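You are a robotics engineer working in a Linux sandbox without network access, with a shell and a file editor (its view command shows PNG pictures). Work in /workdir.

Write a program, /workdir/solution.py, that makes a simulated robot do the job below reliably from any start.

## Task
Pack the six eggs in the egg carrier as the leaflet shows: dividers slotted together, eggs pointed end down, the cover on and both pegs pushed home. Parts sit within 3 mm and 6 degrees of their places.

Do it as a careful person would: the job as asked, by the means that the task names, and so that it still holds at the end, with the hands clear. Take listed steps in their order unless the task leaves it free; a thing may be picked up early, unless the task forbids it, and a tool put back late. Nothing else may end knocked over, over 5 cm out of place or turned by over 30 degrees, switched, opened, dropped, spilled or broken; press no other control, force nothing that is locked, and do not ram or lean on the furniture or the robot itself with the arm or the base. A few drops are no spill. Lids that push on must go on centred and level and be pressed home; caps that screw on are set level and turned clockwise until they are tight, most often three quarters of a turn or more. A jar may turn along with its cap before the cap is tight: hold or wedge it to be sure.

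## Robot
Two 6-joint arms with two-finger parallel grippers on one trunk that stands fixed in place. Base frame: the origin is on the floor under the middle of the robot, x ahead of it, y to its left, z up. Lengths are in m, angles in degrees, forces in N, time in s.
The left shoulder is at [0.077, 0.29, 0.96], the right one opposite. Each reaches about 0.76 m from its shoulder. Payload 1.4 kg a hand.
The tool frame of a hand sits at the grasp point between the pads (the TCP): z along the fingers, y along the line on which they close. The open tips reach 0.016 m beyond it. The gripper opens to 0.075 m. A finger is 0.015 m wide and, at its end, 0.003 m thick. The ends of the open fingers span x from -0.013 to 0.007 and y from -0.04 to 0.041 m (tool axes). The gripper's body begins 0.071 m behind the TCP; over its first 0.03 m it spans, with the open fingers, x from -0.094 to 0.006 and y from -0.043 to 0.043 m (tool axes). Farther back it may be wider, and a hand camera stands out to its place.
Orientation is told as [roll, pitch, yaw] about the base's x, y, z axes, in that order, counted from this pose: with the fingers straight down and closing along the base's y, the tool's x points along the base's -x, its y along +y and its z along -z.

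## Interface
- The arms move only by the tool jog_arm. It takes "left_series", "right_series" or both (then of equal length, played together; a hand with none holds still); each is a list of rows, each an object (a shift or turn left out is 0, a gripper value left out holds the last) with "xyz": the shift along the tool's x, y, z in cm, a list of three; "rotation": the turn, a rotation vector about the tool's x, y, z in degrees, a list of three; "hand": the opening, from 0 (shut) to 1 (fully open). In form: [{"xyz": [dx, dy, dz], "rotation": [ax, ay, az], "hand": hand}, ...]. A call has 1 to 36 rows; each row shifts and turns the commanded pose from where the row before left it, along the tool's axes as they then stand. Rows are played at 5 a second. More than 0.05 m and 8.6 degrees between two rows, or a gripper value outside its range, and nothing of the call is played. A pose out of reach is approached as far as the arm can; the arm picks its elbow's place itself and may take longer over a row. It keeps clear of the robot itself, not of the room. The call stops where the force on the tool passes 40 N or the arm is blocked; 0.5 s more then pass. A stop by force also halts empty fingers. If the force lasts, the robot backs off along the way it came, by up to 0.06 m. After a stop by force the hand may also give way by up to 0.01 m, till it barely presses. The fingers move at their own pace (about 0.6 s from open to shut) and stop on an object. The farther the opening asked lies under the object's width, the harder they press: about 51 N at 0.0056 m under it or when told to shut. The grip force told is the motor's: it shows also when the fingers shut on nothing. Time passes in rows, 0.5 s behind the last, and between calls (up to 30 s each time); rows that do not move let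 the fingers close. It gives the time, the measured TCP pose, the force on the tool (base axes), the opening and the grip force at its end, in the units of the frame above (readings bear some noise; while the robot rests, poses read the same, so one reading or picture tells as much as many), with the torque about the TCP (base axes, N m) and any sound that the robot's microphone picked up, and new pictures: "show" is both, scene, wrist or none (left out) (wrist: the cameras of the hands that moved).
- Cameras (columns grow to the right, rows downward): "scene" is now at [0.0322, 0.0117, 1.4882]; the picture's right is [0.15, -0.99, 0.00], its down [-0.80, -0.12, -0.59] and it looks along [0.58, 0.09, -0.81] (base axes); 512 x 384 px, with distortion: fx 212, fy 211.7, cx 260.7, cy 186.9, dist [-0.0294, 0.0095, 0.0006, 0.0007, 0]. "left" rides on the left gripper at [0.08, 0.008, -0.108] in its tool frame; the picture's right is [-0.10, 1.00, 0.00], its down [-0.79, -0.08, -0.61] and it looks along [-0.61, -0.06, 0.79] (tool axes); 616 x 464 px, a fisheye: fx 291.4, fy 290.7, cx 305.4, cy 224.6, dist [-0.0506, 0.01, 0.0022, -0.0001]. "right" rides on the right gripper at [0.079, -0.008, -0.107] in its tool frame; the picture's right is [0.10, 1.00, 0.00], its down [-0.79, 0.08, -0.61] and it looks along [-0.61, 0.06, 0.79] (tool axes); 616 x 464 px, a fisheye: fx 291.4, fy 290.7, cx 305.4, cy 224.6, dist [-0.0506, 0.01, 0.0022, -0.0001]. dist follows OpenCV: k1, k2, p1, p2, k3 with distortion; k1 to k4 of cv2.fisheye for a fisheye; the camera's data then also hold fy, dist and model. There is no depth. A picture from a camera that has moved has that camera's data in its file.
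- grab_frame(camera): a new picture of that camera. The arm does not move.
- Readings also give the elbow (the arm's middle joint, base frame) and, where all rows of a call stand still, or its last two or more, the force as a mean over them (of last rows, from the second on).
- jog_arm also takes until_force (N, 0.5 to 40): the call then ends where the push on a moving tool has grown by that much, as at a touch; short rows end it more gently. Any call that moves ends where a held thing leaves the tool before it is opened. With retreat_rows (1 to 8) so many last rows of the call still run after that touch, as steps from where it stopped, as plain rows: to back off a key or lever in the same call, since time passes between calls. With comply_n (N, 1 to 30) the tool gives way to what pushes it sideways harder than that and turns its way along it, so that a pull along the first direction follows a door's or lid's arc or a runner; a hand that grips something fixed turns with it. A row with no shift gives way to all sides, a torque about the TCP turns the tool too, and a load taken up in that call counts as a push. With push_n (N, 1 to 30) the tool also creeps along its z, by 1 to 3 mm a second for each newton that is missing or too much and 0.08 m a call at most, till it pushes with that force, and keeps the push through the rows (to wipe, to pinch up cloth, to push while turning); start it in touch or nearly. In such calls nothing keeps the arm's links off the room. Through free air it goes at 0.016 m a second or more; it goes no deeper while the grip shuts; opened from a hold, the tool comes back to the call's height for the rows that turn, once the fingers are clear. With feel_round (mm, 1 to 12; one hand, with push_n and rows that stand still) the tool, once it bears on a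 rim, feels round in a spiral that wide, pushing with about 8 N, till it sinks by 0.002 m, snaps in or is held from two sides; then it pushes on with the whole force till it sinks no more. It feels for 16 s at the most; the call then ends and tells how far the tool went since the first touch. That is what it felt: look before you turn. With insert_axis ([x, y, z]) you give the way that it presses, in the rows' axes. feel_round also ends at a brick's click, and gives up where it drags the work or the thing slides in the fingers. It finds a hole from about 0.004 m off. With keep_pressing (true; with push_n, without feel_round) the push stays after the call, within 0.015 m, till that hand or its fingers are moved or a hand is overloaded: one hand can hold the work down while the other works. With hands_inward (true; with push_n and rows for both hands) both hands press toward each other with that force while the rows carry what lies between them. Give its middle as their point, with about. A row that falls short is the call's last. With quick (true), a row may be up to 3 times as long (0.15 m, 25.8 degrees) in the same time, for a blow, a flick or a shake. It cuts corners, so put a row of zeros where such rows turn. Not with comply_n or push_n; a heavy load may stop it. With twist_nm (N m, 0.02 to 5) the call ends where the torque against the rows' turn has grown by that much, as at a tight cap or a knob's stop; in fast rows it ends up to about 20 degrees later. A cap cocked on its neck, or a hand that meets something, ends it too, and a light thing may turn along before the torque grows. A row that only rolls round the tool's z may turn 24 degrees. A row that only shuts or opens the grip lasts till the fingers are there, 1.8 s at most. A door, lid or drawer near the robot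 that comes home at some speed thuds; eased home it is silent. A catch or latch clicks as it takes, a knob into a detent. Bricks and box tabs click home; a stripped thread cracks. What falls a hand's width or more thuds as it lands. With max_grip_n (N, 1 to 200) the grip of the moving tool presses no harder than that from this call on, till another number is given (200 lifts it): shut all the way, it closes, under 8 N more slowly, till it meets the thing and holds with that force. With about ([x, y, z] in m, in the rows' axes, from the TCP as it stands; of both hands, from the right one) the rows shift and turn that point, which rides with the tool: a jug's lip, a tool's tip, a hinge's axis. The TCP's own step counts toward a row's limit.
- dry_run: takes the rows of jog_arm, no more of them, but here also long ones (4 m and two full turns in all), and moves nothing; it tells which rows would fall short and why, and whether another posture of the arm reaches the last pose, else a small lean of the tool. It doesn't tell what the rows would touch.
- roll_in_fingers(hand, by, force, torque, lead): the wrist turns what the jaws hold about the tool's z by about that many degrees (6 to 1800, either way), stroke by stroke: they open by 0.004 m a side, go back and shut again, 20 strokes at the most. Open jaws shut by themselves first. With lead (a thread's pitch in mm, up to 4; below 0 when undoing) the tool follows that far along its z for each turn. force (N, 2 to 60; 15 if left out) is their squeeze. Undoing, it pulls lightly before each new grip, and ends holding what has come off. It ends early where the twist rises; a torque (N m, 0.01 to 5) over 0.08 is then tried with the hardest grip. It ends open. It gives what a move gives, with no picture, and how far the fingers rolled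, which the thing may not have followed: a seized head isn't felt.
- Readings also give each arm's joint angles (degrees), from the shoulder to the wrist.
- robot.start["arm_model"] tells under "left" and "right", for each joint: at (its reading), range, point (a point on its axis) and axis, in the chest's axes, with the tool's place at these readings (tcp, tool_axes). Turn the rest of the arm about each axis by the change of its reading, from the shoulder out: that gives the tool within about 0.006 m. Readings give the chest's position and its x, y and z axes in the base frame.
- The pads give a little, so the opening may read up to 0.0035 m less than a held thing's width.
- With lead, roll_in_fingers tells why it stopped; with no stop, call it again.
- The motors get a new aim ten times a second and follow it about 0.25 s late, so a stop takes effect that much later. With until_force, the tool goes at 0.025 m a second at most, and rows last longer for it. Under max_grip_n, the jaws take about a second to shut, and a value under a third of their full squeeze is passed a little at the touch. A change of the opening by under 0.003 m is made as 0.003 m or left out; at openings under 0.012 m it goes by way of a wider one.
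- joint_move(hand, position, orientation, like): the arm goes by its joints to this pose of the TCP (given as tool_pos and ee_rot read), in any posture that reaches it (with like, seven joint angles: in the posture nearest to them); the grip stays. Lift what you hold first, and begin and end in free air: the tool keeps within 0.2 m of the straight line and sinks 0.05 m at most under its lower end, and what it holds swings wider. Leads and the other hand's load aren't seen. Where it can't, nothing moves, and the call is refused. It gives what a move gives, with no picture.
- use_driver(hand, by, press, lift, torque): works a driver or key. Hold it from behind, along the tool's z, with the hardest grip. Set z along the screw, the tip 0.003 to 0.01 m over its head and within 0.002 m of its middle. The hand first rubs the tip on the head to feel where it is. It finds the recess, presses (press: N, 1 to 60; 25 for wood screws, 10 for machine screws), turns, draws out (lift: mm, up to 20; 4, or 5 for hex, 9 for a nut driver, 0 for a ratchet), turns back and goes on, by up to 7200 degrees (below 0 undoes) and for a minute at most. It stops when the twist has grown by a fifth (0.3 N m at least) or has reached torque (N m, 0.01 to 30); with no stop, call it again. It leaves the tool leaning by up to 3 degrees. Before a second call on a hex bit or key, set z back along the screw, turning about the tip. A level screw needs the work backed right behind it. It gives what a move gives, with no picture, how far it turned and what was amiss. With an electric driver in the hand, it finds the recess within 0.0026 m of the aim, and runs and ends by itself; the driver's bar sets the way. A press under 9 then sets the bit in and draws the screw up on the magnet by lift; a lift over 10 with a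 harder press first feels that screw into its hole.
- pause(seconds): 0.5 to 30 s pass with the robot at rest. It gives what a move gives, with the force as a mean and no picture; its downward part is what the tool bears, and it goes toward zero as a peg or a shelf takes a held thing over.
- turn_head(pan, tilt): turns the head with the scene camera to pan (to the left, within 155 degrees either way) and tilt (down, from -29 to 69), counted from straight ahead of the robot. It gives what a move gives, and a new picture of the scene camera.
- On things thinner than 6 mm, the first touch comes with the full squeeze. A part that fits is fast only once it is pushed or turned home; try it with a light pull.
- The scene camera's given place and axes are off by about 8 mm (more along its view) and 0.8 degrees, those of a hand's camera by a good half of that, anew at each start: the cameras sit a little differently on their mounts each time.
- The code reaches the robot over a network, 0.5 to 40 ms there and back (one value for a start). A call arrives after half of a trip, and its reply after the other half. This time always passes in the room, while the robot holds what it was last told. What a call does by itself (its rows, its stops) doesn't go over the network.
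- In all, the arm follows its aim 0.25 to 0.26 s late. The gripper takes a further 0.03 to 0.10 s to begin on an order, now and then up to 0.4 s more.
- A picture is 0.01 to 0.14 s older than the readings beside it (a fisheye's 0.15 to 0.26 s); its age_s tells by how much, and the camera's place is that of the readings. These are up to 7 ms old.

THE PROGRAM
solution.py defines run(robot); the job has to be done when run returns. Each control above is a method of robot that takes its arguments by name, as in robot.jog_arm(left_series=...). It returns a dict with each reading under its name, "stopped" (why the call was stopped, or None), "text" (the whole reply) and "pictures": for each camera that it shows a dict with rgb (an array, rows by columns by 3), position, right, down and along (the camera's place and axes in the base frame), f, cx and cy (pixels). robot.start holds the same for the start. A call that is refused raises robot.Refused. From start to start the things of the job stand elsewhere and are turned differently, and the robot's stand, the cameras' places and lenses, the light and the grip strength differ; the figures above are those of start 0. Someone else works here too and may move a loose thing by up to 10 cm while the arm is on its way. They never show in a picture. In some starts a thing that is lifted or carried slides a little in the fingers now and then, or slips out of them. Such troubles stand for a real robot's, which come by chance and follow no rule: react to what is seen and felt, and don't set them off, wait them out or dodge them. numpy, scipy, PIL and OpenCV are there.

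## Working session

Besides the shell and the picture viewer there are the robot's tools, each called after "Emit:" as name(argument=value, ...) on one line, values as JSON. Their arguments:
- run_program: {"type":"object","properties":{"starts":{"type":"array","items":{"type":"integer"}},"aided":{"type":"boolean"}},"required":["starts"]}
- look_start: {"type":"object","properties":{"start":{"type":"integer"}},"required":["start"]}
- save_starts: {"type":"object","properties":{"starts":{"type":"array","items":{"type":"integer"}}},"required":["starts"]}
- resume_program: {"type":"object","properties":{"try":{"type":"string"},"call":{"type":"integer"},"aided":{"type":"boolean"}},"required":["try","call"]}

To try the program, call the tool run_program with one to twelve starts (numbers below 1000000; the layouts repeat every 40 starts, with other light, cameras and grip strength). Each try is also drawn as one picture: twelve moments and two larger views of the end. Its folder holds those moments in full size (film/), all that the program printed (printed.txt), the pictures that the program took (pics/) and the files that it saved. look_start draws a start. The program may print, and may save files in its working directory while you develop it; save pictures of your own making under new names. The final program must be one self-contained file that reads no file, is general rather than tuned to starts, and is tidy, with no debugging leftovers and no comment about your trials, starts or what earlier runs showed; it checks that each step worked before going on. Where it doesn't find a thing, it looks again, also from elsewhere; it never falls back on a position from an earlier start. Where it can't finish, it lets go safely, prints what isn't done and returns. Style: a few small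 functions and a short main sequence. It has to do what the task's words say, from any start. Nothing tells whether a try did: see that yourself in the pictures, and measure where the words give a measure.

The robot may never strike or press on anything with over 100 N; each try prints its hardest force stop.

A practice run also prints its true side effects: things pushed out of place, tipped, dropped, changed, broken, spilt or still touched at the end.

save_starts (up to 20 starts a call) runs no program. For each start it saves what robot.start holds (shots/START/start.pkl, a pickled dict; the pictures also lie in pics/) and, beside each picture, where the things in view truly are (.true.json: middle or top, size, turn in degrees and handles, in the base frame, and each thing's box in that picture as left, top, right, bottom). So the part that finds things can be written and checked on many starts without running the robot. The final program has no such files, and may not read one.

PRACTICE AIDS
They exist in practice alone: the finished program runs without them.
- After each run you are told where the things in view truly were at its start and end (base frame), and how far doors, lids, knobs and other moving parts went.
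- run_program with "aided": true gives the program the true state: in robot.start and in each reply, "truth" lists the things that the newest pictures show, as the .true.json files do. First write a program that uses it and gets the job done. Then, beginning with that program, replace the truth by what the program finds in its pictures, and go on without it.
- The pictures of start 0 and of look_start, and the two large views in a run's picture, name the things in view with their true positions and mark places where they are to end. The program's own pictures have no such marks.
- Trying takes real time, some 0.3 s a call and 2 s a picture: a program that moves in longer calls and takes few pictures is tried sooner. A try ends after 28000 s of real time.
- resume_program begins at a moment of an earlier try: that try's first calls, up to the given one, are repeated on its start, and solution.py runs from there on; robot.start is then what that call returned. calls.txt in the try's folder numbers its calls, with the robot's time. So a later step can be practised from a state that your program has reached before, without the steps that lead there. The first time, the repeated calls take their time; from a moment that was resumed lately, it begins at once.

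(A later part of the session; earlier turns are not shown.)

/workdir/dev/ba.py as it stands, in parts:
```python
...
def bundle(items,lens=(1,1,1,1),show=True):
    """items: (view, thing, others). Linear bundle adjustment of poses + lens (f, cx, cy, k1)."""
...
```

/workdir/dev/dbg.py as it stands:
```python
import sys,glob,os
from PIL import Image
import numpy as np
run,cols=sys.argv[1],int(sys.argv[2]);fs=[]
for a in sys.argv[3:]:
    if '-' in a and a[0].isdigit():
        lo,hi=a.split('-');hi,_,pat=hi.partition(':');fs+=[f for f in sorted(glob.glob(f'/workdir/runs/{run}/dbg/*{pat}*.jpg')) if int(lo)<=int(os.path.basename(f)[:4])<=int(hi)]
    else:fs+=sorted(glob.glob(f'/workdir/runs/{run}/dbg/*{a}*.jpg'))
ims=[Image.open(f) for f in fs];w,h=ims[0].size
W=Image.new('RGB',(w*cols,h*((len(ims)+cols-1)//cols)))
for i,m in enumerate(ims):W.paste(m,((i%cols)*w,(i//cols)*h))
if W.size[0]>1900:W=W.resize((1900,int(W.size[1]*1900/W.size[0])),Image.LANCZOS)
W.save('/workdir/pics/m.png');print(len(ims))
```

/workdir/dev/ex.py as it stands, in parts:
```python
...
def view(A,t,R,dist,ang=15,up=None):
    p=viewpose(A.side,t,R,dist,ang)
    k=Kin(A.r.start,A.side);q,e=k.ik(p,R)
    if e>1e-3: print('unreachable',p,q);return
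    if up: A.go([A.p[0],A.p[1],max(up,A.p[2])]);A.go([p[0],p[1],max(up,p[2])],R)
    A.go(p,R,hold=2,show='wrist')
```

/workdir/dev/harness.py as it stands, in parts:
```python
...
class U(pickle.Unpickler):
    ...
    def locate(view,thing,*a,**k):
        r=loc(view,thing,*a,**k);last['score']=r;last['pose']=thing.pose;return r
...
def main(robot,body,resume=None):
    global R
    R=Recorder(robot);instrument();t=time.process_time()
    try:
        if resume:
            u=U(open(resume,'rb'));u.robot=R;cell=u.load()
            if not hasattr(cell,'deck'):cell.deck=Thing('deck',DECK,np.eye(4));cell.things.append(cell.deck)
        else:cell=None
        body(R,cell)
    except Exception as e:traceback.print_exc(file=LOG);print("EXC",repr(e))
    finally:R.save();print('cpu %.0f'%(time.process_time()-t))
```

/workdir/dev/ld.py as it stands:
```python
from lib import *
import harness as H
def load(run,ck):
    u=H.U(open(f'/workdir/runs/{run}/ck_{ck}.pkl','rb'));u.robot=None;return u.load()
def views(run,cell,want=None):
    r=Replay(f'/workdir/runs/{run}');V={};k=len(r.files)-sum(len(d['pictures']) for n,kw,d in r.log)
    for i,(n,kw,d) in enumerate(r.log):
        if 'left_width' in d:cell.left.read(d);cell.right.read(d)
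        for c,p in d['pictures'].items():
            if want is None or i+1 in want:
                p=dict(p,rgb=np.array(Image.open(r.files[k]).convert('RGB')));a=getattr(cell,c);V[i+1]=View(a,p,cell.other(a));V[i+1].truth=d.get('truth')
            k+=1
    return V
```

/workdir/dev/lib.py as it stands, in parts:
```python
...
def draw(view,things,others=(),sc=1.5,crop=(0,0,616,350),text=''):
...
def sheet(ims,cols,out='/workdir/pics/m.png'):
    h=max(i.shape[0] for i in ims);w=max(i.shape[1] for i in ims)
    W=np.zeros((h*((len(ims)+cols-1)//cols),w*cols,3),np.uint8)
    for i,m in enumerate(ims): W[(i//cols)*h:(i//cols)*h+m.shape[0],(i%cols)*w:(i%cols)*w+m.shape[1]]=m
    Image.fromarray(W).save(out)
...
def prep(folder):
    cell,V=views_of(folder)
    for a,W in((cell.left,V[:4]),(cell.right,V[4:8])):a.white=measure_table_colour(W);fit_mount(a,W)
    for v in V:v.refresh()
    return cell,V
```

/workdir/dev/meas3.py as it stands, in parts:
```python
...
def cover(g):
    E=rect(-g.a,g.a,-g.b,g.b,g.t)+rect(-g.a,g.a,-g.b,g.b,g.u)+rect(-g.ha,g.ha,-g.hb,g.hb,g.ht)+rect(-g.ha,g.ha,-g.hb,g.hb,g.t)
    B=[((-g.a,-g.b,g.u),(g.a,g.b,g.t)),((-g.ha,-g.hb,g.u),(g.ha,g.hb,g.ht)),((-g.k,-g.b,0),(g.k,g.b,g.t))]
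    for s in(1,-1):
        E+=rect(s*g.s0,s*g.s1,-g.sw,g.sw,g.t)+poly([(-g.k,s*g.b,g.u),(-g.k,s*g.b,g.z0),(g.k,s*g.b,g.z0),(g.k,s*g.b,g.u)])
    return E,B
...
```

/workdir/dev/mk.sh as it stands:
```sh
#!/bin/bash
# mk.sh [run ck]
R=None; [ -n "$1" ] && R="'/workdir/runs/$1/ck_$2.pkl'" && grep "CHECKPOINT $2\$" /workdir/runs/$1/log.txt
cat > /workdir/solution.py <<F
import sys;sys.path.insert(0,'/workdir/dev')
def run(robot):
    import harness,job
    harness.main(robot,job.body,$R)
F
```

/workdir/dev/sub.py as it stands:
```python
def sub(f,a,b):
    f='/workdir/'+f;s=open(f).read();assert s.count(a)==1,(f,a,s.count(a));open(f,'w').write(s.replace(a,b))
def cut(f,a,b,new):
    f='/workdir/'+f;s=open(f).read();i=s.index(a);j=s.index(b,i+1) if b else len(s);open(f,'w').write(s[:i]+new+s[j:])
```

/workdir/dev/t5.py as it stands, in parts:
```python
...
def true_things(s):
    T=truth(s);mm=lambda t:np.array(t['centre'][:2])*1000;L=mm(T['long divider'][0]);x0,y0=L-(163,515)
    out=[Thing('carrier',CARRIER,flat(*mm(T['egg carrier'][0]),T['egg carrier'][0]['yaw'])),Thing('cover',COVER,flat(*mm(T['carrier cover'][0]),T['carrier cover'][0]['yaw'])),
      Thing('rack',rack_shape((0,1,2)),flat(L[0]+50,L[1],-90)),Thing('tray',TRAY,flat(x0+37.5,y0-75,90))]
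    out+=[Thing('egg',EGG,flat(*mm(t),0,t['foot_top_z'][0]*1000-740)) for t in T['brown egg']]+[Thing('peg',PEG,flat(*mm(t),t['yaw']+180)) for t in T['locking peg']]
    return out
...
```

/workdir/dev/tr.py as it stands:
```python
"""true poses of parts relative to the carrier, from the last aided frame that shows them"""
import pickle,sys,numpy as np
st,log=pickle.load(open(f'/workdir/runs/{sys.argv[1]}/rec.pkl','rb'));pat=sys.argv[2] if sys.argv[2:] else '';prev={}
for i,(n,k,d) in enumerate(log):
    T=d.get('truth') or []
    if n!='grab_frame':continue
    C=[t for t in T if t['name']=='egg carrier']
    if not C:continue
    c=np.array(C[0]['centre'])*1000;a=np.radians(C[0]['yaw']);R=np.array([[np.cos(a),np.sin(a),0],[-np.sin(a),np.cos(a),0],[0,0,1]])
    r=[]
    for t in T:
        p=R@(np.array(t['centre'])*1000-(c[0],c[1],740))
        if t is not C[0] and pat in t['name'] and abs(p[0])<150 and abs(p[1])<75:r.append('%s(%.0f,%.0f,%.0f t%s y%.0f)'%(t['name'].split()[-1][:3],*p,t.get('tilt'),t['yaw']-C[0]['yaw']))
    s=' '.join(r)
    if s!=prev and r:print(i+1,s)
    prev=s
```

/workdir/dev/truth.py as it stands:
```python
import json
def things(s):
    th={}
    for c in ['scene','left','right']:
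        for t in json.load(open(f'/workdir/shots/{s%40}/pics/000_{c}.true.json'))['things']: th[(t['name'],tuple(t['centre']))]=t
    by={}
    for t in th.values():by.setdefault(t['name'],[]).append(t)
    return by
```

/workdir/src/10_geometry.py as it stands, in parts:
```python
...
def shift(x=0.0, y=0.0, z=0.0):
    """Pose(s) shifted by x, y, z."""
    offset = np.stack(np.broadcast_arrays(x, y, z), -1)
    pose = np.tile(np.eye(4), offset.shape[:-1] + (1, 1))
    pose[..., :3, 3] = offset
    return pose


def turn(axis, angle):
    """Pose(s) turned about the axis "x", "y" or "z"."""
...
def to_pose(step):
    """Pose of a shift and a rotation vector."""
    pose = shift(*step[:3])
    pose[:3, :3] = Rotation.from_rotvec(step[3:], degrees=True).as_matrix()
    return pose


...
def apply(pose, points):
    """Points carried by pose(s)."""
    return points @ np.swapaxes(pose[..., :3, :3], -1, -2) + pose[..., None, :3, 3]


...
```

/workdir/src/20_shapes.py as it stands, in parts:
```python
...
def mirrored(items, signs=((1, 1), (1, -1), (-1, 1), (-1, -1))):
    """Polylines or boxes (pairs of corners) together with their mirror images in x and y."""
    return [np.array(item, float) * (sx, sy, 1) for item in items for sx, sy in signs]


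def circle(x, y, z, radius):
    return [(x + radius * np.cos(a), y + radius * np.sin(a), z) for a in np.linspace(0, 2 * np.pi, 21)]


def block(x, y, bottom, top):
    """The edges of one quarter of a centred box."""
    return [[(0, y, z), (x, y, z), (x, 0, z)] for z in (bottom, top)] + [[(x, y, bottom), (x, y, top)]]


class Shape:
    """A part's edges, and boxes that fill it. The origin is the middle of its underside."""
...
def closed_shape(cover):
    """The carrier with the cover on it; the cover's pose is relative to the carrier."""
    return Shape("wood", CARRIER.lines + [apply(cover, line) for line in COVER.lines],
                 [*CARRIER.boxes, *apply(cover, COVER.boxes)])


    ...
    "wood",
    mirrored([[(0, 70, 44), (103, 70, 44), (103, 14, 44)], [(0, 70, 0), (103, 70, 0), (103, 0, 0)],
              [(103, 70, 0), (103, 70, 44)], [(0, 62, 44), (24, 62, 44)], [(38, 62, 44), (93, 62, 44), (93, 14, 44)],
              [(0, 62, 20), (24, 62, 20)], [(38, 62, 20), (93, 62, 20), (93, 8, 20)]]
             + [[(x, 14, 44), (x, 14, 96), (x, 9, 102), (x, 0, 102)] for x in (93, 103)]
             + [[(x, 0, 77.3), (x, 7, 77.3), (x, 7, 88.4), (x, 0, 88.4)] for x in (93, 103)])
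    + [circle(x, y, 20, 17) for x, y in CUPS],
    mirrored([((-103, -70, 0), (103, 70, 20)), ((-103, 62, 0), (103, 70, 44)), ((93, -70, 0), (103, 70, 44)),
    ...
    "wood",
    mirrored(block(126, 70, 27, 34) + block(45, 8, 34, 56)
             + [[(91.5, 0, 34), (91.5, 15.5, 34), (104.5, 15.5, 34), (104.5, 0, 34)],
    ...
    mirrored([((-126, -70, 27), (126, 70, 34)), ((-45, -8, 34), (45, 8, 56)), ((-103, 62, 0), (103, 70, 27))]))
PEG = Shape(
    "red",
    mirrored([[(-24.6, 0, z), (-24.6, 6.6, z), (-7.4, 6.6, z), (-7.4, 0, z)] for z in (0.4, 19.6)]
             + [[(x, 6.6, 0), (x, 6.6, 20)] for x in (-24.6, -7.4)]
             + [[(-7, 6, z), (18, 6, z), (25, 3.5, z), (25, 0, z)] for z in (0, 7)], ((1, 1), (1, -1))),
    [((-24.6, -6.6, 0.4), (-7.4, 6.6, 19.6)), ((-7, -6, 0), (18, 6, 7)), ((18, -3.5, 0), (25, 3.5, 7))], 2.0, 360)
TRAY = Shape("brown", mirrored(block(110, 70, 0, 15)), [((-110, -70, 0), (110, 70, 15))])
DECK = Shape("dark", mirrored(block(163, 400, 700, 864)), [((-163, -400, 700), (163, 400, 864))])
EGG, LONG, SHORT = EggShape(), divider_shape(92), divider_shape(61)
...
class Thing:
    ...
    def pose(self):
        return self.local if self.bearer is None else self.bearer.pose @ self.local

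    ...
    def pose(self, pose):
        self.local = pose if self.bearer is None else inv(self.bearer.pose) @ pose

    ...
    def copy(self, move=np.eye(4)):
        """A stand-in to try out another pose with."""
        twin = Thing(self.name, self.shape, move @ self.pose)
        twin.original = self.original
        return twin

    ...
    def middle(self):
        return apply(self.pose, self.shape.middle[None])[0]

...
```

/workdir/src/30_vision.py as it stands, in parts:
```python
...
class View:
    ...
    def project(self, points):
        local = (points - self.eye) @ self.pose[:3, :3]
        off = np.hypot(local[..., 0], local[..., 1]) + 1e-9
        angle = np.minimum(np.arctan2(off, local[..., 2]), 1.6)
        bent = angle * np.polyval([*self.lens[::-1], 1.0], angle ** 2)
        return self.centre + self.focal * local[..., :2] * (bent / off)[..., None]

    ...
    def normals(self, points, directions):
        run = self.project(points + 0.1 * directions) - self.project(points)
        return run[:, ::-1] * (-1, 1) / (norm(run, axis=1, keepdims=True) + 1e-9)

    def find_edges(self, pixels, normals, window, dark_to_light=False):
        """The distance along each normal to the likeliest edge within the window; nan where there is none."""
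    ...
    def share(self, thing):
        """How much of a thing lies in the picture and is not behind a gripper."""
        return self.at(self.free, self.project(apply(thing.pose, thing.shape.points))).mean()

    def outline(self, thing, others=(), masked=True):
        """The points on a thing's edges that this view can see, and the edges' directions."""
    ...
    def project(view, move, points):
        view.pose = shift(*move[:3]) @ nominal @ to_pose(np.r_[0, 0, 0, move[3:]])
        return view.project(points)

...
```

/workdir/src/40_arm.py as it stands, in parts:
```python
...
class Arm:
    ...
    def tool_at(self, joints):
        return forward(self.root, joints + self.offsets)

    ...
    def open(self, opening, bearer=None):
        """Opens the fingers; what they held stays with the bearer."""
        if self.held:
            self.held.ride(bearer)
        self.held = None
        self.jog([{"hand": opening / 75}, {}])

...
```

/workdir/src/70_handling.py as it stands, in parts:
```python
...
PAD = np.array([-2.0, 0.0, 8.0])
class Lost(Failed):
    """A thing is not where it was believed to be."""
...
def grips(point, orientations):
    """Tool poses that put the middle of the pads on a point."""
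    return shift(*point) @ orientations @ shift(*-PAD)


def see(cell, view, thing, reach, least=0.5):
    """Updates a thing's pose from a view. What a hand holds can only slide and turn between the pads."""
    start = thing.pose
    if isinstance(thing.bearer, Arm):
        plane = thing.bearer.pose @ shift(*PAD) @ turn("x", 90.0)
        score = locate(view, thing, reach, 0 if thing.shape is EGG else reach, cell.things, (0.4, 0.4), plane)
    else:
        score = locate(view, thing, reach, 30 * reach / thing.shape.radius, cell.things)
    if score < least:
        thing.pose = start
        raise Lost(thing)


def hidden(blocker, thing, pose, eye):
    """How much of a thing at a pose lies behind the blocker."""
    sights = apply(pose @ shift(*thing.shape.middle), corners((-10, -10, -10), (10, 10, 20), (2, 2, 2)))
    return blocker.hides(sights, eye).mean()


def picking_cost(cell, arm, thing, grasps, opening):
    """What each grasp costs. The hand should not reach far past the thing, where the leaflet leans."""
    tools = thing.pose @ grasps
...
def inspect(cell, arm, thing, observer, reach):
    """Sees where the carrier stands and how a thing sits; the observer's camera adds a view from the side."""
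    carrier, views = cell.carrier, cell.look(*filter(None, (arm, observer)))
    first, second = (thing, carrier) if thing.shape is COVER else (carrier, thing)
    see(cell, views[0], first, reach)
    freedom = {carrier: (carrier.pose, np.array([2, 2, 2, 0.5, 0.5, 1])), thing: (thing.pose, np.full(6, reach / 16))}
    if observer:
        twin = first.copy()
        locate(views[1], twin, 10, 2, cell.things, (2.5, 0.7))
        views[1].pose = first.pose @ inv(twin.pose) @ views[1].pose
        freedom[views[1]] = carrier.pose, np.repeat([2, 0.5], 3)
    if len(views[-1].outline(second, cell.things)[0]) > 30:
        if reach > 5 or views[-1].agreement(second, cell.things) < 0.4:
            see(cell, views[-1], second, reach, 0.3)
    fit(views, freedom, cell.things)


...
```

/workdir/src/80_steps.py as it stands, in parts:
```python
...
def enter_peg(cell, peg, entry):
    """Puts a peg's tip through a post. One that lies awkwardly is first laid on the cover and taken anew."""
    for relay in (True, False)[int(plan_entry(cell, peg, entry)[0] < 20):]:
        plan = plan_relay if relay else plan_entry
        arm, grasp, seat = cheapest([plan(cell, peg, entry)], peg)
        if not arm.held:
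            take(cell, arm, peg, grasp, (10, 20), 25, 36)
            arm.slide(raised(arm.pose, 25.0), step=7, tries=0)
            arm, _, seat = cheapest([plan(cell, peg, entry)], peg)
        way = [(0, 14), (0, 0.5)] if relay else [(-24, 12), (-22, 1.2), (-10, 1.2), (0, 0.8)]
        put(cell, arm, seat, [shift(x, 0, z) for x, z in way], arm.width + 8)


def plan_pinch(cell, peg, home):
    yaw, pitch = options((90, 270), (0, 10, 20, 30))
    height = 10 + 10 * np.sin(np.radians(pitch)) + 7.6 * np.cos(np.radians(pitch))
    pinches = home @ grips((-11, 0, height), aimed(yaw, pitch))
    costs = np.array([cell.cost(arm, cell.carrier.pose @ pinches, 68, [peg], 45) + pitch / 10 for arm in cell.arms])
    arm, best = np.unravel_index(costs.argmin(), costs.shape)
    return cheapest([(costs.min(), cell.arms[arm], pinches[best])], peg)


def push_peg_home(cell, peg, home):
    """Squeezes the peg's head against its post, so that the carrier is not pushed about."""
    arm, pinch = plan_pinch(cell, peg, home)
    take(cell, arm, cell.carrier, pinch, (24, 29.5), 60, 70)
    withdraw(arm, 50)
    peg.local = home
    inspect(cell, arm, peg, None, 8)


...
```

```bash
cd /workdir/dev && ls ../runs/012_start0 ../runs/013_start37 && cat > ba2.py <<'E'
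from ba import *
from t5 import true_things
import sys,io,contextlib
from multiprocessing import Pool
def one(s):
  cell,V=prep(f'/workdir/runs/008_start{s}');T=true_things(s);out=[]
  for side in('left','right'):
    items=[]
    for v in V:
      for t0 in T[:4]:
        if v.arm.side==side and t0.name!='rack' and v.share(t0)>.6 and norm(v.eye-t0.middle)<480:
            t=t0.copy();sc=locate(v,t,50,12,(),(10,3))
            if sc>.7:items.append((v,t,()))
    b=io.StringIO()
    with contextlib.redirect_stdout(b):bundle(items)
    L=b.getvalue().split('\n');out.append(f'{s} {side} {len(items)} {L[0][:9]} {L[-2]}')
  return '\n'.join(out)
print('\n'.join(Pool(6).map(one,(0,14,16,21,34,38))))
E
nproc; OMP_NUM_THREADS=1 python3 ba2.py
```

```text
../runs/012_start0:
calls.txt
ck_near.pkl
ck_survey.pkl
dbg
film
film.png
log.txt
pics
printed.txt
rec.pkl
solution.py

../runs/013_start37:
calls.txt
ck_1.pkl
ck_2.pkl
dbg
film
film.png
log.txt
pics
printed.txt
rec.pkl
solution.py
2
0 left 10 inl 0.795 inl 0.799 f%% cx cy k1%% [-1.27  0.27 -1.41 -0.26] sd [0.12 0.44 0.61 0.07]
0 right 8 inl 0.841 inl 0.500 f%% cx cy k1%% [ -1.02   4.84 -34.44  -2.97] sd [0.26 0.99 1.72 0.28]
14 left 8 inl 0.800 inl 0.805 f%% cx cy k1%% [-1.58 -1.61 -2.07 -0.25] sd [0.12 0.5  0.64 0.09]
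14 right 8 inl 0.778 inl 0.739 f%% cx cy k1%% [-0.82  2.94 -4.63 -0.77] sd [0.14 0.51 0.71 0.09]
16 left 10 inl 0.802 inl 0.791 f%% cx cy k1%% [-1.43  3.5  -1.37 -0.08] sd [0.12 0.41 0.64 0.08]
16 right 7 inl 0.867 inl 0.648 f%% cx cy k1%% [-0.95  4.4  -6.73 -0.26] sd [0.14 0.6  0.92 0.12]
21 left 5 inl 0.842 inl 0.571 f%% cx cy k1%% [ -5.21 -11.29  11.5    1.67] sd [0.59 2.01 2.67 0.28]
21 right 4 inl 0.834 inl 0.505 f%% cx cy k1%% [ -5.92  80.21 -62.73 -35.35] sd [2.06 5.57 5.33 4.88]
34 left 5 inl 0.831 inl 0.811 f%% cx cy k1%% [ 0.55 -1.73  3.94  0.07] sd [0.34 0.82 1.01 0.11]
34 right 5 inl 0.884 inl 0.532 f%% cx cy k1%% [-2.07  3.32  3.56  3.16] sd [0.48 2.2  2.27 0.18]
38 left 10 inl 0.819 inl 0.818 f%% cx cy k1%% [-1.06 -0.17 -1.93  0.03] sd [0.11 0.4  0.58 0.08]
38 right 7 inl 0.796 inl 0.466 f%% cx cy k1%% [ -2.8    9.82 -35.19  -5.07] sd [0.25 0.81 1.51 0.36]
```

```bash
cd /workdir/dev && cat > ba3.py <<'E'
from ld import *
import sys
def fields(Q,kind):
    x,y,z=Q.T;ax,ay=np.abs(x),np.abs(y);e=lambda a,b:np.abs(a-b)<.05;F={}
    X=lambda m:np.c_[m*np.sign(x),0*x,0*x];Y=lambda m:np.c_[0*x,m*np.sign(y),0*x];Z=lambda m:np.c_[0*x,0*x,m*1.]
    if kind=='carrier':
        cup=e(z,20)&(ax<90)&(ay<55);c=np.c_[np.round(x/62)*62,np.sign(y)*31,z]
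        F={'outX':X(e(ax,103)&(z<44.1)),'outY':Y(e(ay,70)),'inX':X(e(ax,93)&(z<44.1)),'inY':Y(e(ay,62)),'wallZ':Z(e(z,44)),'botZ':Z(e(z,0)),
           'postOut':X(e(ax,103)&(z>44.1)),'postIn':X(e(ax,93)&(z>44.1)),'postY':Y(e(ay,14)),'postZ':Z(z>96),'holeZ':Z((z>77)&(z<89)&(ay<7.1)),'cupR':cup[:,None]*(Q-c)/17}
    else:
        F={'plateX':X(e(ax,126)),'plateY':Y(e(ay,70)&(z>26)),'underZ':Z(e(z,27)),'handX':X(e(ax,45)&(ay<9)),'handY':Y(e(ay,8)&(ax<46)),'handZ':Z(e(z,56)),'slotIn':X(e(ax,91.5)&(ay<16)),'slotOut':X(e(ax,104.5)&(ay<16)),'slotY':Y(e(ay,15.5)&(ax>91)&(ax<105)),'skirtZ':Z(e(z,0))}
    return F
def rows(v,t,o):
    P,D=v.outline(t,o);uv=v.project(P);N=v.normals(P,D);e=v.find_edges(uv,N,3);g=np.isfinite(e);P,uv,N,e=P[g],uv[g],N[g],e[g]
    d=lambda P2:((v.project(P2)-uv)*N).sum(1)*100
    J=np.array([d(apply(t.pose@to_pose(np.eye(6)[k]*.01)@inv(t.pose),P)) for k in range(6)]).T
    r=uv-v.centre;th=norm(r,axis=1)/291;F=fields(apply(inv(t.pose),P),t.name)
    L=np.array([(r*N).sum(1)*.01,N[:,0],N[:,1],(r*N).sum(1)*th**2*.01]+[d(P+.01*f@t.pose[:3,:3].T) for f in F.values()]).T
    return J,L,e,['f%','cx','cy','k1%']+list(F)
def solve(R,mask):
    x=np.zeros(R[0][1].shape[1]);ps=[np.zeros(6) for r in R]
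    for sc in(2,1.5,1,.7,.7,.5,.5,.5):
        A=np.eye(len(x))*.3;b=np.zeros(len(x));Hs=[]
        for (J,L,e,_),p in zip(R,ps):
            L=L*mask;w=1/(1+((e-J@p-L@x)/sc)**2);Hh=np.linalg.solve((J.T*w)@J+1e-3*np.eye(6),(J.T*w));Lr=L-J@(Hh@L);er=e-J@(Hh@e);A+=(Lr.T*w)@Lr;b+=(Lr.T*w)@er;Hs.append(Hh)
        x=np.linalg.solve(A,b);ps=[Hh@(e-(L*mask)@x) for Hh,(J,L,e,_) in zip(Hs,R)]
    res=np.concatenate([e-J@p-(L*mask)@x for (J,L,e,_),p in zip(R,ps)])
    print('   med %.3f inl %.3f'%(np.median(np.abs(res)),np.mean(np.abs(res)<.7)),*['%s %.2f'%(n,a) for n,a,m in zip(R[0][3],x,mask) if m])
if __name__=='__main__':
 for run,ck,lo,hi in(('013_start22',2,100,411),('013_start37',2,100,300)):
  cell=load(run,ck);V=views(run,cell,range(lo,hi))
  for side in('left','right'):
    R=[]
    for n,v in V.items():
        if v.arm.side==side and v.share(cell.carrier)>.4 and norm(v.eye-cell.carrier.middle)<330:
            t=cell.carrier.copy();s=locate(v,t,10,3,(),(2.5,.7))
            if s>.6:R.append(rows(v,t,()))
    print(run,side,len(R))
    if R:
        k=R[0][1].shape[1]
        for m in(np.zeros(k),np.arange(k)<4,np.arange(k)>=4,np.ones(k)):solve(R,m*1.)
E
OMP_NUM_THREADS=1 python3 ba3.py
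```

```text
013_start22 left 20
   med 0.518 inl 0.617
   med 0.522 inl 0.609 f% -0.26 cx -1.04 cy -0.75 k1% -0.71
   med 0.207 inl 0.880 outX -0.80 outY -0.82 inX 0.16 inY 0.23 wallZ 0.21 botZ -3.50 postOut -0.30 postIn -0.00 postY -0.16 postZ 0.46 holeZ 0.34 cupR 0.61
   med 0.207 inl 0.891 f% -0.74 cx 0.78 cy -1.72 k1% 0.03 outX -0.81 outY -0.95 inX 0.18 inY 0.12 wallZ 0.28 botZ -4.45 postOut -0.54 postIn -0.19 postY -0.18 postZ 0.41 holeZ 0.39 cupR 0.60
013_start22 right 17
   med 0.356 inl 0.756
   med 0.333 inl 0.794 f% -1.82 cx -2.97 cy -8.19 k1% -0.65
   med 0.258 inl 0.837 outX -0.23 outY -0.95 inX 0.64 inY 0.08 wallZ -0.38 botZ -1.52 postOut 0.55 postIn 0.83 postY -0.06 postZ -0.05 holeZ -0.22 cupR 0.20
   med 0.244 inl 0.851 f% -1.36 cx -2.62 cy -3.94 k1% -1.50 outX -0.13 outY -1.04 inX 0.64 inY -0.05 wallZ -0.31 botZ -2.27 postOut -0.06 postIn 0.36 postY -0.09 postZ -0.08 holeZ -0.22 cupR 0.17
013_start37 left 7
   med 0.523 inl 0.628
   med 0.520 inl 0.633 f% -0.25 cx -0.00 cy -3.24 k1% -0.11
   med 0.211 inl 0.873 outX -0.42 outY -0.87 inX 0.31 inY 0.15 wallZ 0.11 botZ -0.25 postOut 0.02 postIn 0.06 postY -0.06 postZ 0.38 holeZ 0.19 cupR 0.51
   med 0.208 inl 0.884 f% -0.58 cx -0.24 cy -2.02 k1% 0.19 outX -0.60 outY -0.83 inX 0.19 inY 0.20 wallZ 0.22 botZ -0.68 postOut -0.40 postIn -0.25 postY -0.04 postZ 0.38 holeZ 0.33 cupR 0.52
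013_start37 right 6
   med 0.244 inl 0.848
   med 0.224 inl 0.853 f% -0.58 cx -1.02 cy -1.70 k1% -0.78
   med 0.143 inl 0.898 outX -0.79 outY -0.62 inX 0.06 inY 0.26 wallZ -0.45 botZ 0.10 postOut -0.28 postIn -0.31 postY -0.35 postZ -0.20 holeZ -0.16 cupR 0.28
   med 0.135 inl 0.901 f% -0.38 cx -0.42 cy 0.28 k1% -1.02 outX -0.67 outY -0.80 inX 0.10 inY 0.09 wallZ -0.45 botZ -0.62 postOut -0.46 postIn -0.50 postY -0.41 postZ -0.09 holeZ -0.05 cupR 0.28
```

```bash
cd /workdir && PYTHONPATH=dev python3 - <<'E'
from sub import *
cut('src/20_shapes.py','''    mirrored([[(0, 70, 44), (103''','''             + [[(x, 14, 44)''','''    mirrored([[(0, 69.2, 44), (102.4, 69.2, 44), (102.4, 14, 44)], [(0, 69.2, 0), (102.4, 69.2, 0), (102.4, 0, 0)],
              [(102.4, 69.2, 0), (102.4, 69.2, 44)], [(38, 62.1, 44), (93.1, 62.1, 44), (93.1, 14, 44)],
              [(38, 62, 20), (93, 62, 20), (93, 8, 20)]] + [[(0, 62.1, z), (24, 62.1, z)] for z in (20, 44)]
''')
sub('src/20_shapes.py','circle(x, y, 20, 17)','circle(x, y, 20, 17.5)')
E
cd dev && cat > ba4.py <<'E'
from ba3 import *
import ba3
R=[]
cell=load('016_start22',11);V=views('016_start22',cell,range(489,700));c12=load('016_start22',12)
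for n,v in V.items():
    t=cell.cover.copy() if n<512 else c12.cover.copy()
    if 512<n<585:
        if v.arm.side=='left':t.pose=v.arm.tool_at(v.joints)@shift(-3.3,.4,53.8)@inv(shift())@np.eye(4)
        continue
    if v.share(t)>.3:
        s=locate(v,t,10,3,(),(2.5,.7));print(n,'%.2f'%s,end='; ')
        if s>.5:R.append(rows(v,t,()))
print()
k=R[0][1].shape[1]
for m in(np.zeros(k),np.arange(k)>=4):solve(R,m*1.)
for run in('013_start22','013_start37'):
  cell=load(run,1);V=views(run,cell,range(0,60));R=[]
  for n,v in V.items():
    t=cell.cover.copy()
    if v.share(t)>.5 and norm(v.eye-t.middle)<450:
        s=locate(v,t,10,3,(),(2.5,.7))
        if s>.6:R.append(rows(v,t,()))
  print(len(R))
  for m in(np.zeros(k),np.arange(k)>=4):solve(R,m*1.)
E
OMP_NUM_THREADS=1 python3 ba4.py; python3 -c "
from truth import *
T=things(22)
for k in('carrier cover','egg carrier','locking peg','long divider','short divider'):print(k,T[k][0]['size'])"
```

```text
492 0.78; 500 0.73; 509 0.60; 590 0.80; 591 0.69; 626 0.75; 638 0.69; 649 0.68; 655 0.75; 666 0.83; 677 0.75; 680 0.76; 690 0.74; 
   med 0.305 inl 0.736
   med 0.247 inl 0.772 plateX 0.50 plateY 0.25 underZ -0.32 handX -1.02 handY 0.33 handZ -0.82 slotIn 0.31 slotOut 0.93 slotY 0.33 skirtZ -1.35
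3
   med 0.189 inl 0.901
   med 0.151 inl 0.914 plateX 1.40 plateY 0.67 underZ -0.09 handX -0.30 handY -0.18 handZ -0.04 slotIn 1.24 slotOut 1.32 slotY 0.12 skirtZ -0.97
3
   med 0.175 inl 0.778
   med 0.226 inl 0.802 plateX 0.02 plateY -0.49 underZ 1.73 handX -1.01 handY -0.40 handZ -1.45 slotIn 0.36 slotOut 0.17 slotY -0.17 skirtZ -1.29
carrier cover [0.252, 0.14, 0.056]
egg carrier [0.206, 0.14, 0.102]
locking peg [0.05, 0.014, 0.02]
long divider [0.184, 0.003, 0.024]
short divider [0.122, 0.003, 0.024]
```

```bash
cd /workdir/dev && cat > pg.py <<'E'
from ld import *
cell=load('016_start22',12);V=views('016_start22',cell,(595,604,617,626,666,677,690,703));ims=[]
pegs=cell.all('peg')
for n,i in((604,0),(617,0),(666,1),(677,1)):
    v=V[n];t=sorted(pegs,key=lambda p:p.middle[1])[i].copy();s=locate(v,t,15,15,(),(.5,.2));c=v.project(t.middle)
    ims.append(draw(v,[t],(),sc=6,crop=(c[0]-38,c[1]-38,c[0]+38,c[1]+38),text='%d %.2f'%(n,s)))
for n,c in((626,(300,212)),(690,(275,187)),(703,(270,190)),(666,(108,122))):
    ims.append(draw(V[n],[],(),sc=6,crop=(c[0]-38,c[1]-38,c[0]+38,c[1]+38)))
sheet(ims,4)
E
python3 pg.py
```

```text
(no output)
```

View /workdir/pics/m.png

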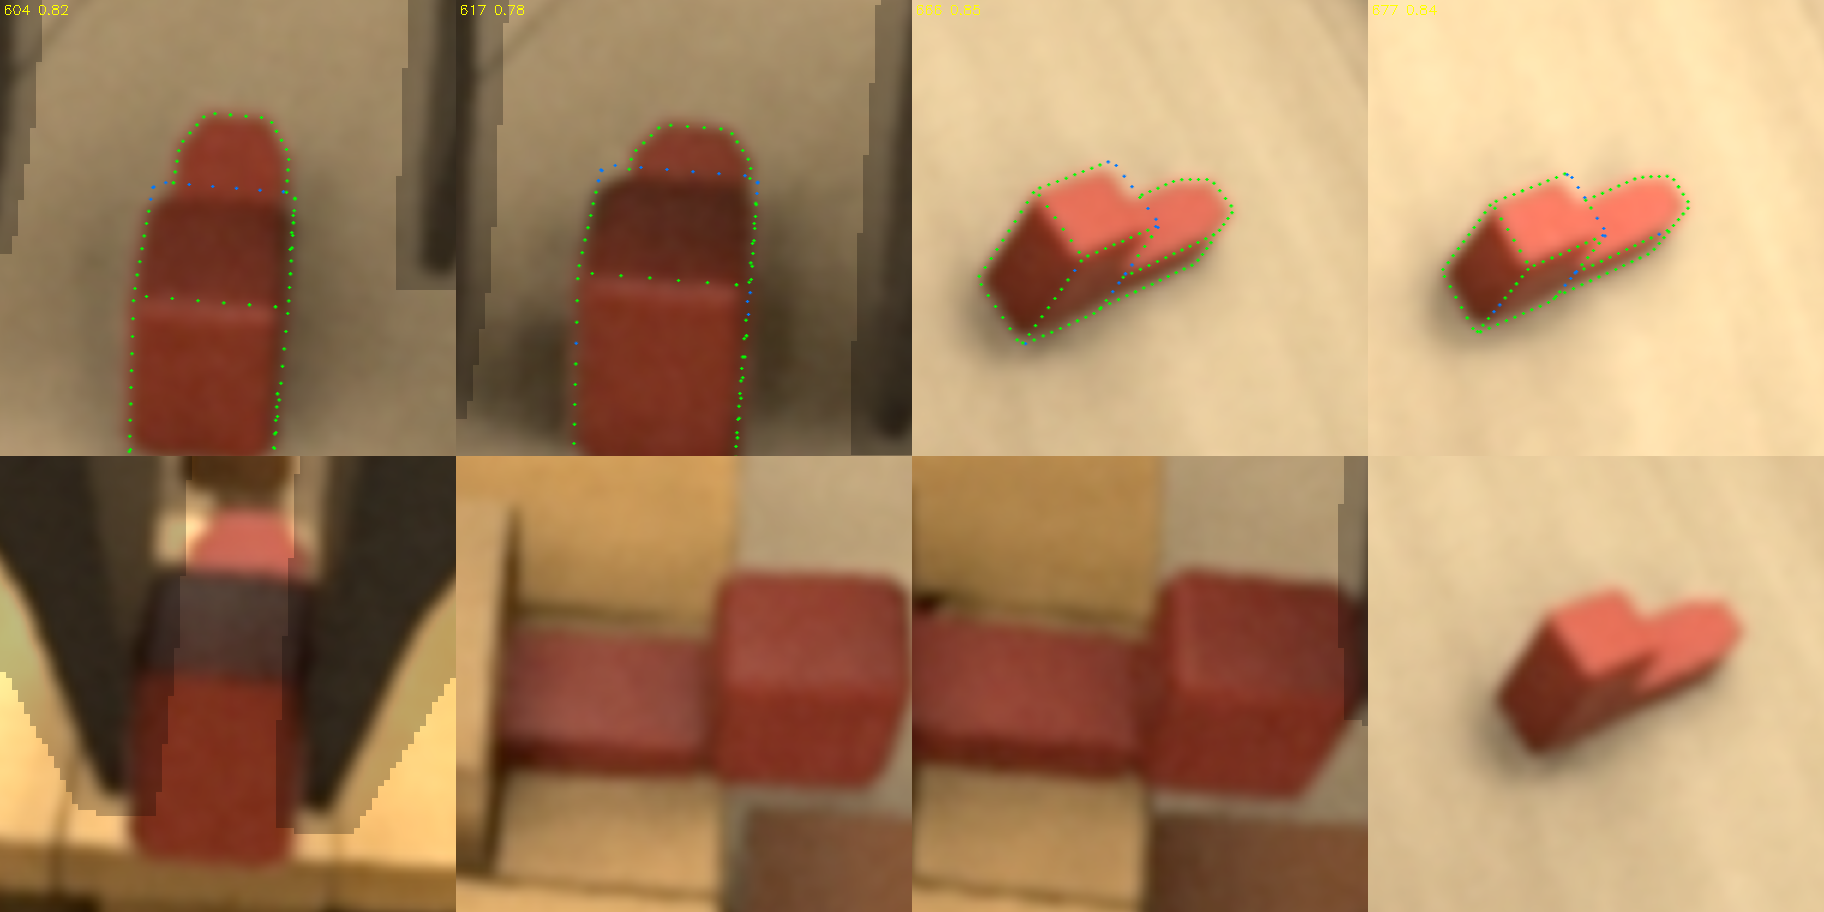

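```bash
cd /workdir && PYTHONPATH=dev python3 - <<'E'
from sub import *
cut('src/20_shapes.py','''PEG = Shape(''','''TRAY =''','''PEG = Shape(
    "red",
    mirrored([[(-24.6, 0, z), (-24.6, 6.6, z), (-9.4, 6.6, z), (-9.4, 0, z)] for z in (0.4, 19.6)]
             + [[(x, 6.6, 0), (x, 6.6, 20)] for x in (-24.6, -9.4)]
             + [[(-9, 6, z), (18, 6, z), (25, 3.5, z), (25, 0, z)] for z in (0, 7)], ((1, 1), (1, -1))),
    [((-24.6, -6.6, 0.4), (-9.4, 6.6, 19.6)), ((-9, -6, 0), (18, 6, 7)), ((18, -3.5, 0), (25, 3.5, 7))], 2.0, 360)
''')
sub('src/20_shapes.py','block(45, 8, 34, 56)','block(44.3, 8, 34, 55.5)')
sub('dev/ba3.py',"    else:\n        F={'plateX'","""    elif kind=='peg':
        U=lambda m:np.c_[m*1.,0*x,0*x]
        F={'headIn':U(e(x,-9.4)),'headY':Y(e(ay,6.6)),'headZ':Z(e(z,19.6)),'shY':Y(e(ay,6)&(x<18)&(x>-9)),'shZ':Z(e(z,7)&(x>-9)&(x<18)),'tipZ':Z(e(z,7)&(x>18))*((x-18)/7)[:,None],'tipY':Y((x>18)&(x<24.99))*((x-18)/7)[:,None]}
    else:
        F={'plateX'""")
E
cd dev && cat > ba5.py <<'E'
from ba3 import *
cell=load('016_start22',12);V=views('016_start22',cell,range(90,733));R=[]
pegs=sorted(cell.all('peg'),key=lambda p:p.middle[1])
for n,v in V.items():
    for i,p in enumerate(pegs):
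        t=p.copy()
        if i==0 and n>618:
            if n not in(677,680,690):continue
            t.pose=cell.carrier.pose@shift(-115,0,78)
        o=[x for x in cell.things if x.name!='peg']
        if v.share(t)>.9 and norm(v.eye-t.middle)<260:
            s=locate(v,t,10,10,o)
            if s>.7:R.append(rows(v,t,o))
print(len(R));k=R[0][1].shape[1]
for m in(np.zeros(k),np.arange(k)>=4):solve(R,m*1.)
E
OMP_NUM_THREADS=1 python3 ba5.py; python3 -c "
import json;d=json.load(open('/workdir/shots/22/pics/000_scene.true.json'));print({k:v for k,v in d.items() if k!='things'});print([t for t in d['things'] if 'peg' in t['name']][0])"
```

```text
17
   med 0.294 inl 0.822
   med 0.202 inl 0.874 headIn 1.11 headY 0.01 headZ -0.98 shY 0.28 shZ 0.06 tipZ 0.24 tipY -0.04
{'time_s': 0.0}
{'name': 'locking peg', 'centre': [0.505, -0.024, 0.75], 'size': [0.05, 0.014, 0.02], 'yaw': -166.0, 'tilt': 0, 'foot_top_z': [0.74, 0.76], 'box': [318, 160, 323, 172]}
```

```bash
cd /workdir && PYTHONPATH=dev python3 - <<'E'
from sub import *
cut('src/20_shapes.py','''PEG = Shape(''','''TRAY =''','''PEG = Shape(
    "red",
    mirrored([[(-24.6, 0, z), (-24.6, 6.6, z), (-8.3, 6.6, z), (-8.3, 0, z)] for z in (0.4, 18.8)]
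             + [[(x, 6.6, 0), (x, 6.6, 19)] for x in (-24.6, -8.3)]
             + [[(-8, 6.2, z), (18, 6.2, z), (25, 3.5, z), (25, 0, z)] for z in (0, 7)], ((1, 1), (1, -1))),
    [((-24.6, -6.6, 0.4), (-8.3, 6.6, 18.8)), ((-8, -6, 0), (18, 6, 7)), ((18, -3.5, 0), (25, 3.5, 7))], 2.0, 360)
''')
cut('src/70_handling.py','def see(','def hidden','''def see(cell, view, thing, reach, least=0.5):
    """Updates a thing's pose from a view.

    What a hand holds can only slide and turn between the pads. One picture tells its distance badly, so that
    changes only as far as the thing is also seen to have moved sideways.
    """
    start, middle = thing.pose, thing.middle
    if isinstance(thing.bearer, Arm):
        plane = thing.bearer.pose @ shift(*PAD) @ turn("x", 90.0)
        score = locate(view, thing, reach, 0 if thing.shape is EGG else reach, cell.things, (0.4, 0.4), plane)
        moved, ray = thing.middle - middle, (thing.middle - view.eye) / norm(thing.middle - view.eye)
        most = 2 * norm(np.cross(moved, ray))
        thing.pose = shift(*ray * (np.clip(moved @ ray, -most, most) - moved @ ray)) @ thing.pose
    else:
        score = locate(view, thing, reach, 30 * reach / thing.shape.radius, cell.things)
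    if score < least:
        thing.pose = start
        raise Lost(thing)


''')
sub('src/70_handling.py','''thing: (thing.pose, np.full(6, reach / 16))}''','''thing: (thing.pose, np.full(6, reach / 16 if observer else 0.2))}''')
sub('src/80_steps.py','grips((-11, 0, height)','grips((-15, 0, height)')
sub('src/80_steps.py','pinches, 68, [peg]','pinches, 74, [peg]')
sub('src/80_steps.py','(24, 29.5), 60, 70)','(24, 29.5), 60, 75)')
sub('src/80_steps.py','[(-24, 12), (-22, 1.2), (-10, 1.2), (0, 0.8)]','[(-24, 12), (-22, 0.5), (-10, 0.3), (0, 0)]')
sub('dev/harness.py',"""            if not hasattr(cell,'deck')""","""            if cell.at>=12:cell.carrier.shape=closed_shape(cell.cover.local)
            if not hasattr(cell,'deck')""")
E
dev/mk.sh 016_start22 12; grep -n "" runs/016_start22/calls.txt | sed -n '1000,1004p' | cut -c1-150; wc -l runs/016_start22/calls.txt
```

```text
 591  CHECKPOINT 12
1000:1000 905.7 s pause
1001:1001 905.7 s grab_frame
1002:1002 905.7 s grab_frame
1003:1003 910.4 s jog_arm
1004:1004 917.4 s jog_arm
1144 runs/016_start22/calls.txt
```

```bash
cd /workdir && cat > dev/mk.sh <<'E'
#!/bin/bash
# mk.sh [run ck]: writes the dev wrapper; prints the call to resume from
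R=None
if [ -n "$1" ]; then R="'/workdir/runs/$1/ck_$2.pkl'"
python3 - <<P
import pickle
d='/workdir/runs/$1/';n=int([l for l in open(d+'log.txt') if l.rstrip().endswith('CHECKPOINT $2')][0].split()[0])
print('resume call',n+len(open(d+'calls.txt').readlines())-len(pickle.load(open(d+'rec.pkl','rb'))[1]))
P
fi
cat > /workdir/solution.py <<F
import sys;sys.path.insert(0,'/workdir/dev')
def run(robot):
    import harness,job
    harness.main(robot,job.body,$R)
F
E
dev/mk.sh 016_start22 12
```

```text
resume call 1002
```

Emit:
resume_program(try="016_start22", call=1002, aided=true)

```text
start 22: the program ran to its end; ended at 1006 s after 110 calls; force stops 0; side effects: none; picture: runs/017_start22/film.png
truly, at the start (base frame, m): egg carrier middle [0.358, 0.151, 0.791], turned -139.0 degrees; long divider middle [0.41, 0.44, 0.76], turned -90.0 degrees; short divider middle [0.46, 0.44, 0.76], turned -90.0 degrees; short divider middle [0.51, 0.44, 0.76], turned -90.0 degrees; brown egg middle [0.247, -0.075, 0.774], turned -90.0 degrees; brown egg middle [0.419, -0.053, 0.768], turned 170.0 degrees; brown egg middle [0.247, -0.15, 0.774], turned -90.0 degrees; brown egg middle [0.322, -0.15, 0.774], turned -90.0 degrees; brown egg middle [0.247, -0.225, 0.774], turned -90.0 degrees; brown egg middle [0.322, -0.225, 0.774], turned -90.0 degrees; carrier cover middle [0.293, 0.431, 0.768], turned 80.0 degrees; locking peg middle [0.505, -0.024, 0.75], turned -166.0 degrees; locking peg middle [0.411, -0.219, 0.75], turned 103.0 degrees; leaflet middle [0.708, 0.038, 0.873], turned -84.0 degrees
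truly, at the end (base frame, m): egg carrier middle [0.328, 0.09, 0.791], turned -89.0 degrees; long divider middle [0.328, 0.09, 0.772], turned 91.0 degrees; short divider middle [0.327, 0.121, 0.772], turned -179.0 degrees; short divider middle [0.329, 0.059, 0.772], turned 1.0 degrees; brown egg middle [0.358, 0.152, 0.774], turned -12.0 degrees; brown egg middle [0.297, 0.089, 0.774], turned 178.0 degrees; brown egg middle [0.296, 0.151, 0.774], turned -142.0 degrees; brown egg middle [0.359, 0.09, 0.774], turned 68.0 degrees; brown egg middle [0.36, 0.028, 0.774], turned 69.0 degrees; brown egg middle [0.298, 0.027, 0.774], turned -78.0 degrees; carrier cover middle [0.327, 0.091, 0.812], turned -89.0 degrees; locking peg middle [0.505, -0.024, 0.75], turned -166.0 degrees; locking peg middle [0.329, -0.021, 0.828], turned -90.0 degrees; leaflet middle [0.708, 0.038, 0.873], turned -84.0 degrees
EXC Lost('the carrier is not where it was')
cpu 2
```

```bash
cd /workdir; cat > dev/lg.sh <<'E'
#!/bin/bash
# lg.sh run from [to]: the log between two call numbers
awk -v a=$2 -v b=${3:-99999} '$1+0>=a && $1+0<=b && $1 ~ /^[0-9]+$/' /workdir/runs/$1/log.txt | grep -v CHEAPEST | sed 's/  */ /g; s/-0\.0/0/g; s/0\.0/0/g' | cut -c1-140
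E
chmod +x dev/lg.sh; dev/lg.sh 017_start22 25; python3 dev/tr.py 017_start22 peg; python3 dev/dbg.py 017_start22 3 60-110
```

```text
 26 see r peg 0.83 moved [-0.2 1.0 0.1 0.1 0.1 0.2]
 27 shut r 13.4
 31 slide r 4 calls way [-1.0 4.6 24.1] err [1.9 0.7 1.4 0.5 -0.5 0] lead [-0.4 0.3 2.3]
 31 PUT
 33 travel r [329.9 -64.5 867.6] q [ 40. 16. 112. 35. 17. 50.]
 35 see r carrier 0.85 moved [-1.9 2.5 -1.3 0.2 0.1 0.6]
 35 see r peg 0.79 moved [0.1 0.1 0.6 0.7 0 -0.1]
 35 => peg [-138.1 -1.5 108.2] ypr [-1.0 -0.3 0.2] grip [-10.9 -0.1 26.2] F [1.0 -0.7 0.6]
 46 slide r 11 calls way [-1.5 3.1 -18.1] err [-0.5 -0.1 -0.6 0 0 0.1] lead [0.3 -0.1 1.5]
 48 see r carrier 0.80 moved [1.2 -1.0 0.2 -0.1 0 -0.2]
 48 => peg [-134.3 1.3 88.9] ypr [0.3 -0.1 0] grip [-10.8 0 26.2] F [-0.5 -0.1 -1.2]
 54 slide r 6 calls way [1.0 1.3 -10.4] err [0.1 -0.3 -0.5 -0.1 -0.1 -0.1] lead [-0.8 0.9 -1.8]
 56 see r carrier 0.88 moved [-1.8 -0.6 -0.5 -0.3 0.1 0.5]
 56 => peg [-133.2 -0.8 77.9] ypr [-0.6 -0.3 -0.2] grip [-10.9 0 26.2] F [-0.9 -0.5 0.6]
 60 slide r 4 calls way [-0.7 12.3 0.4] err [-0.2 0.1 -0.2 0 0.1 0.2] lead [-0.5 0.4 -1.7]
 62 see r carrier 0.82 moved [0.3 -0.3 0.4 0 0 -0.1]
 62 => peg [-120.6 0.3 77.7] ypr [0.3 0 0.1] grip [-10.8 0 26.2] F [-0.7 -0.6 0.7]
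 67 slide r 5 calls way [0 9.6 0.2] err [-0.2 0.1 -0.1 -0.2 0.2 -0.1] lead [-0.8 0 -1.8]
 69 see r carrier 0.88 moved [0.2 0.4 0.2 0.1 0 0]
 69 => peg [-111.3 0.5 78.0] ypr [-0.1 0.3 0.2] grip [-10.8 0.1 26.2] F [-1.7 -1.2 0.8]
 78 slide r 7 calls way [0 0 45.0] err [0.9 0.8 -0.4 0.1 0 0] lead [-0.6 -0.1 2.8]
 80 see r carrier 0.87 moved [0.5 1.5 0.6 0.4 -0.1 -0.4]
 80 see r peg 0.85 moved [0.7 -1.4 0 0 0.2 -1.4]
 80 => peg [-113.1 -0.6 78.3] ypr [-1.5 0.4 0.5] F [0.4 -0.5 -1.3]
 80 PUSH_PEG_HOME peg
 80 TAKE carrier
 81 travel r [327.4 -18.3 893.4] q [ 43. 33. 80. 63. 0. -40.]
 83 see r carrier 0.88 moved [-0.1 -1.4 -1.4 0.4 0.4 0.3]
 90 slide r 7 calls way [-0.3 -3.0 -32.0] err [0 0.3 0.6 0 -0.2 -0.1] lead [-1.1 -1.1 -2.6]
 92 see r carrier 0.80 moved [1.3 -0.6 0.3 0.1 0 -0.1]
 98 slide r 6 calls way [1.0 -1.0 -22.6] err [-0.1 0.1 -0.4 0.1 0 0] lead [-1.1 -1.6 -3.4]
 100 see r carrier 0.81 moved [-0.5 -0.1 0.1 0 -0.2 0.2]
 101 shut r 48.7
 110 slide r 7 calls way [0 0 45.0] err [0.1 0 0.7 0.2 -0.5 0.1] lead [-0.5 -0.3 3.3]
 110 FAILED in take : the carrier is not where it was
35 peg(139,2,118 t0 y-2)
48 peg(136,-1,99 t1 y0)
56 peg(135,1,88 t1 y-1)
62 peg(123,-0,88 t1 y0)
69 peg(113,0,88 t1 y0)
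80 peg(113,0,88 t0 y0)
7
```

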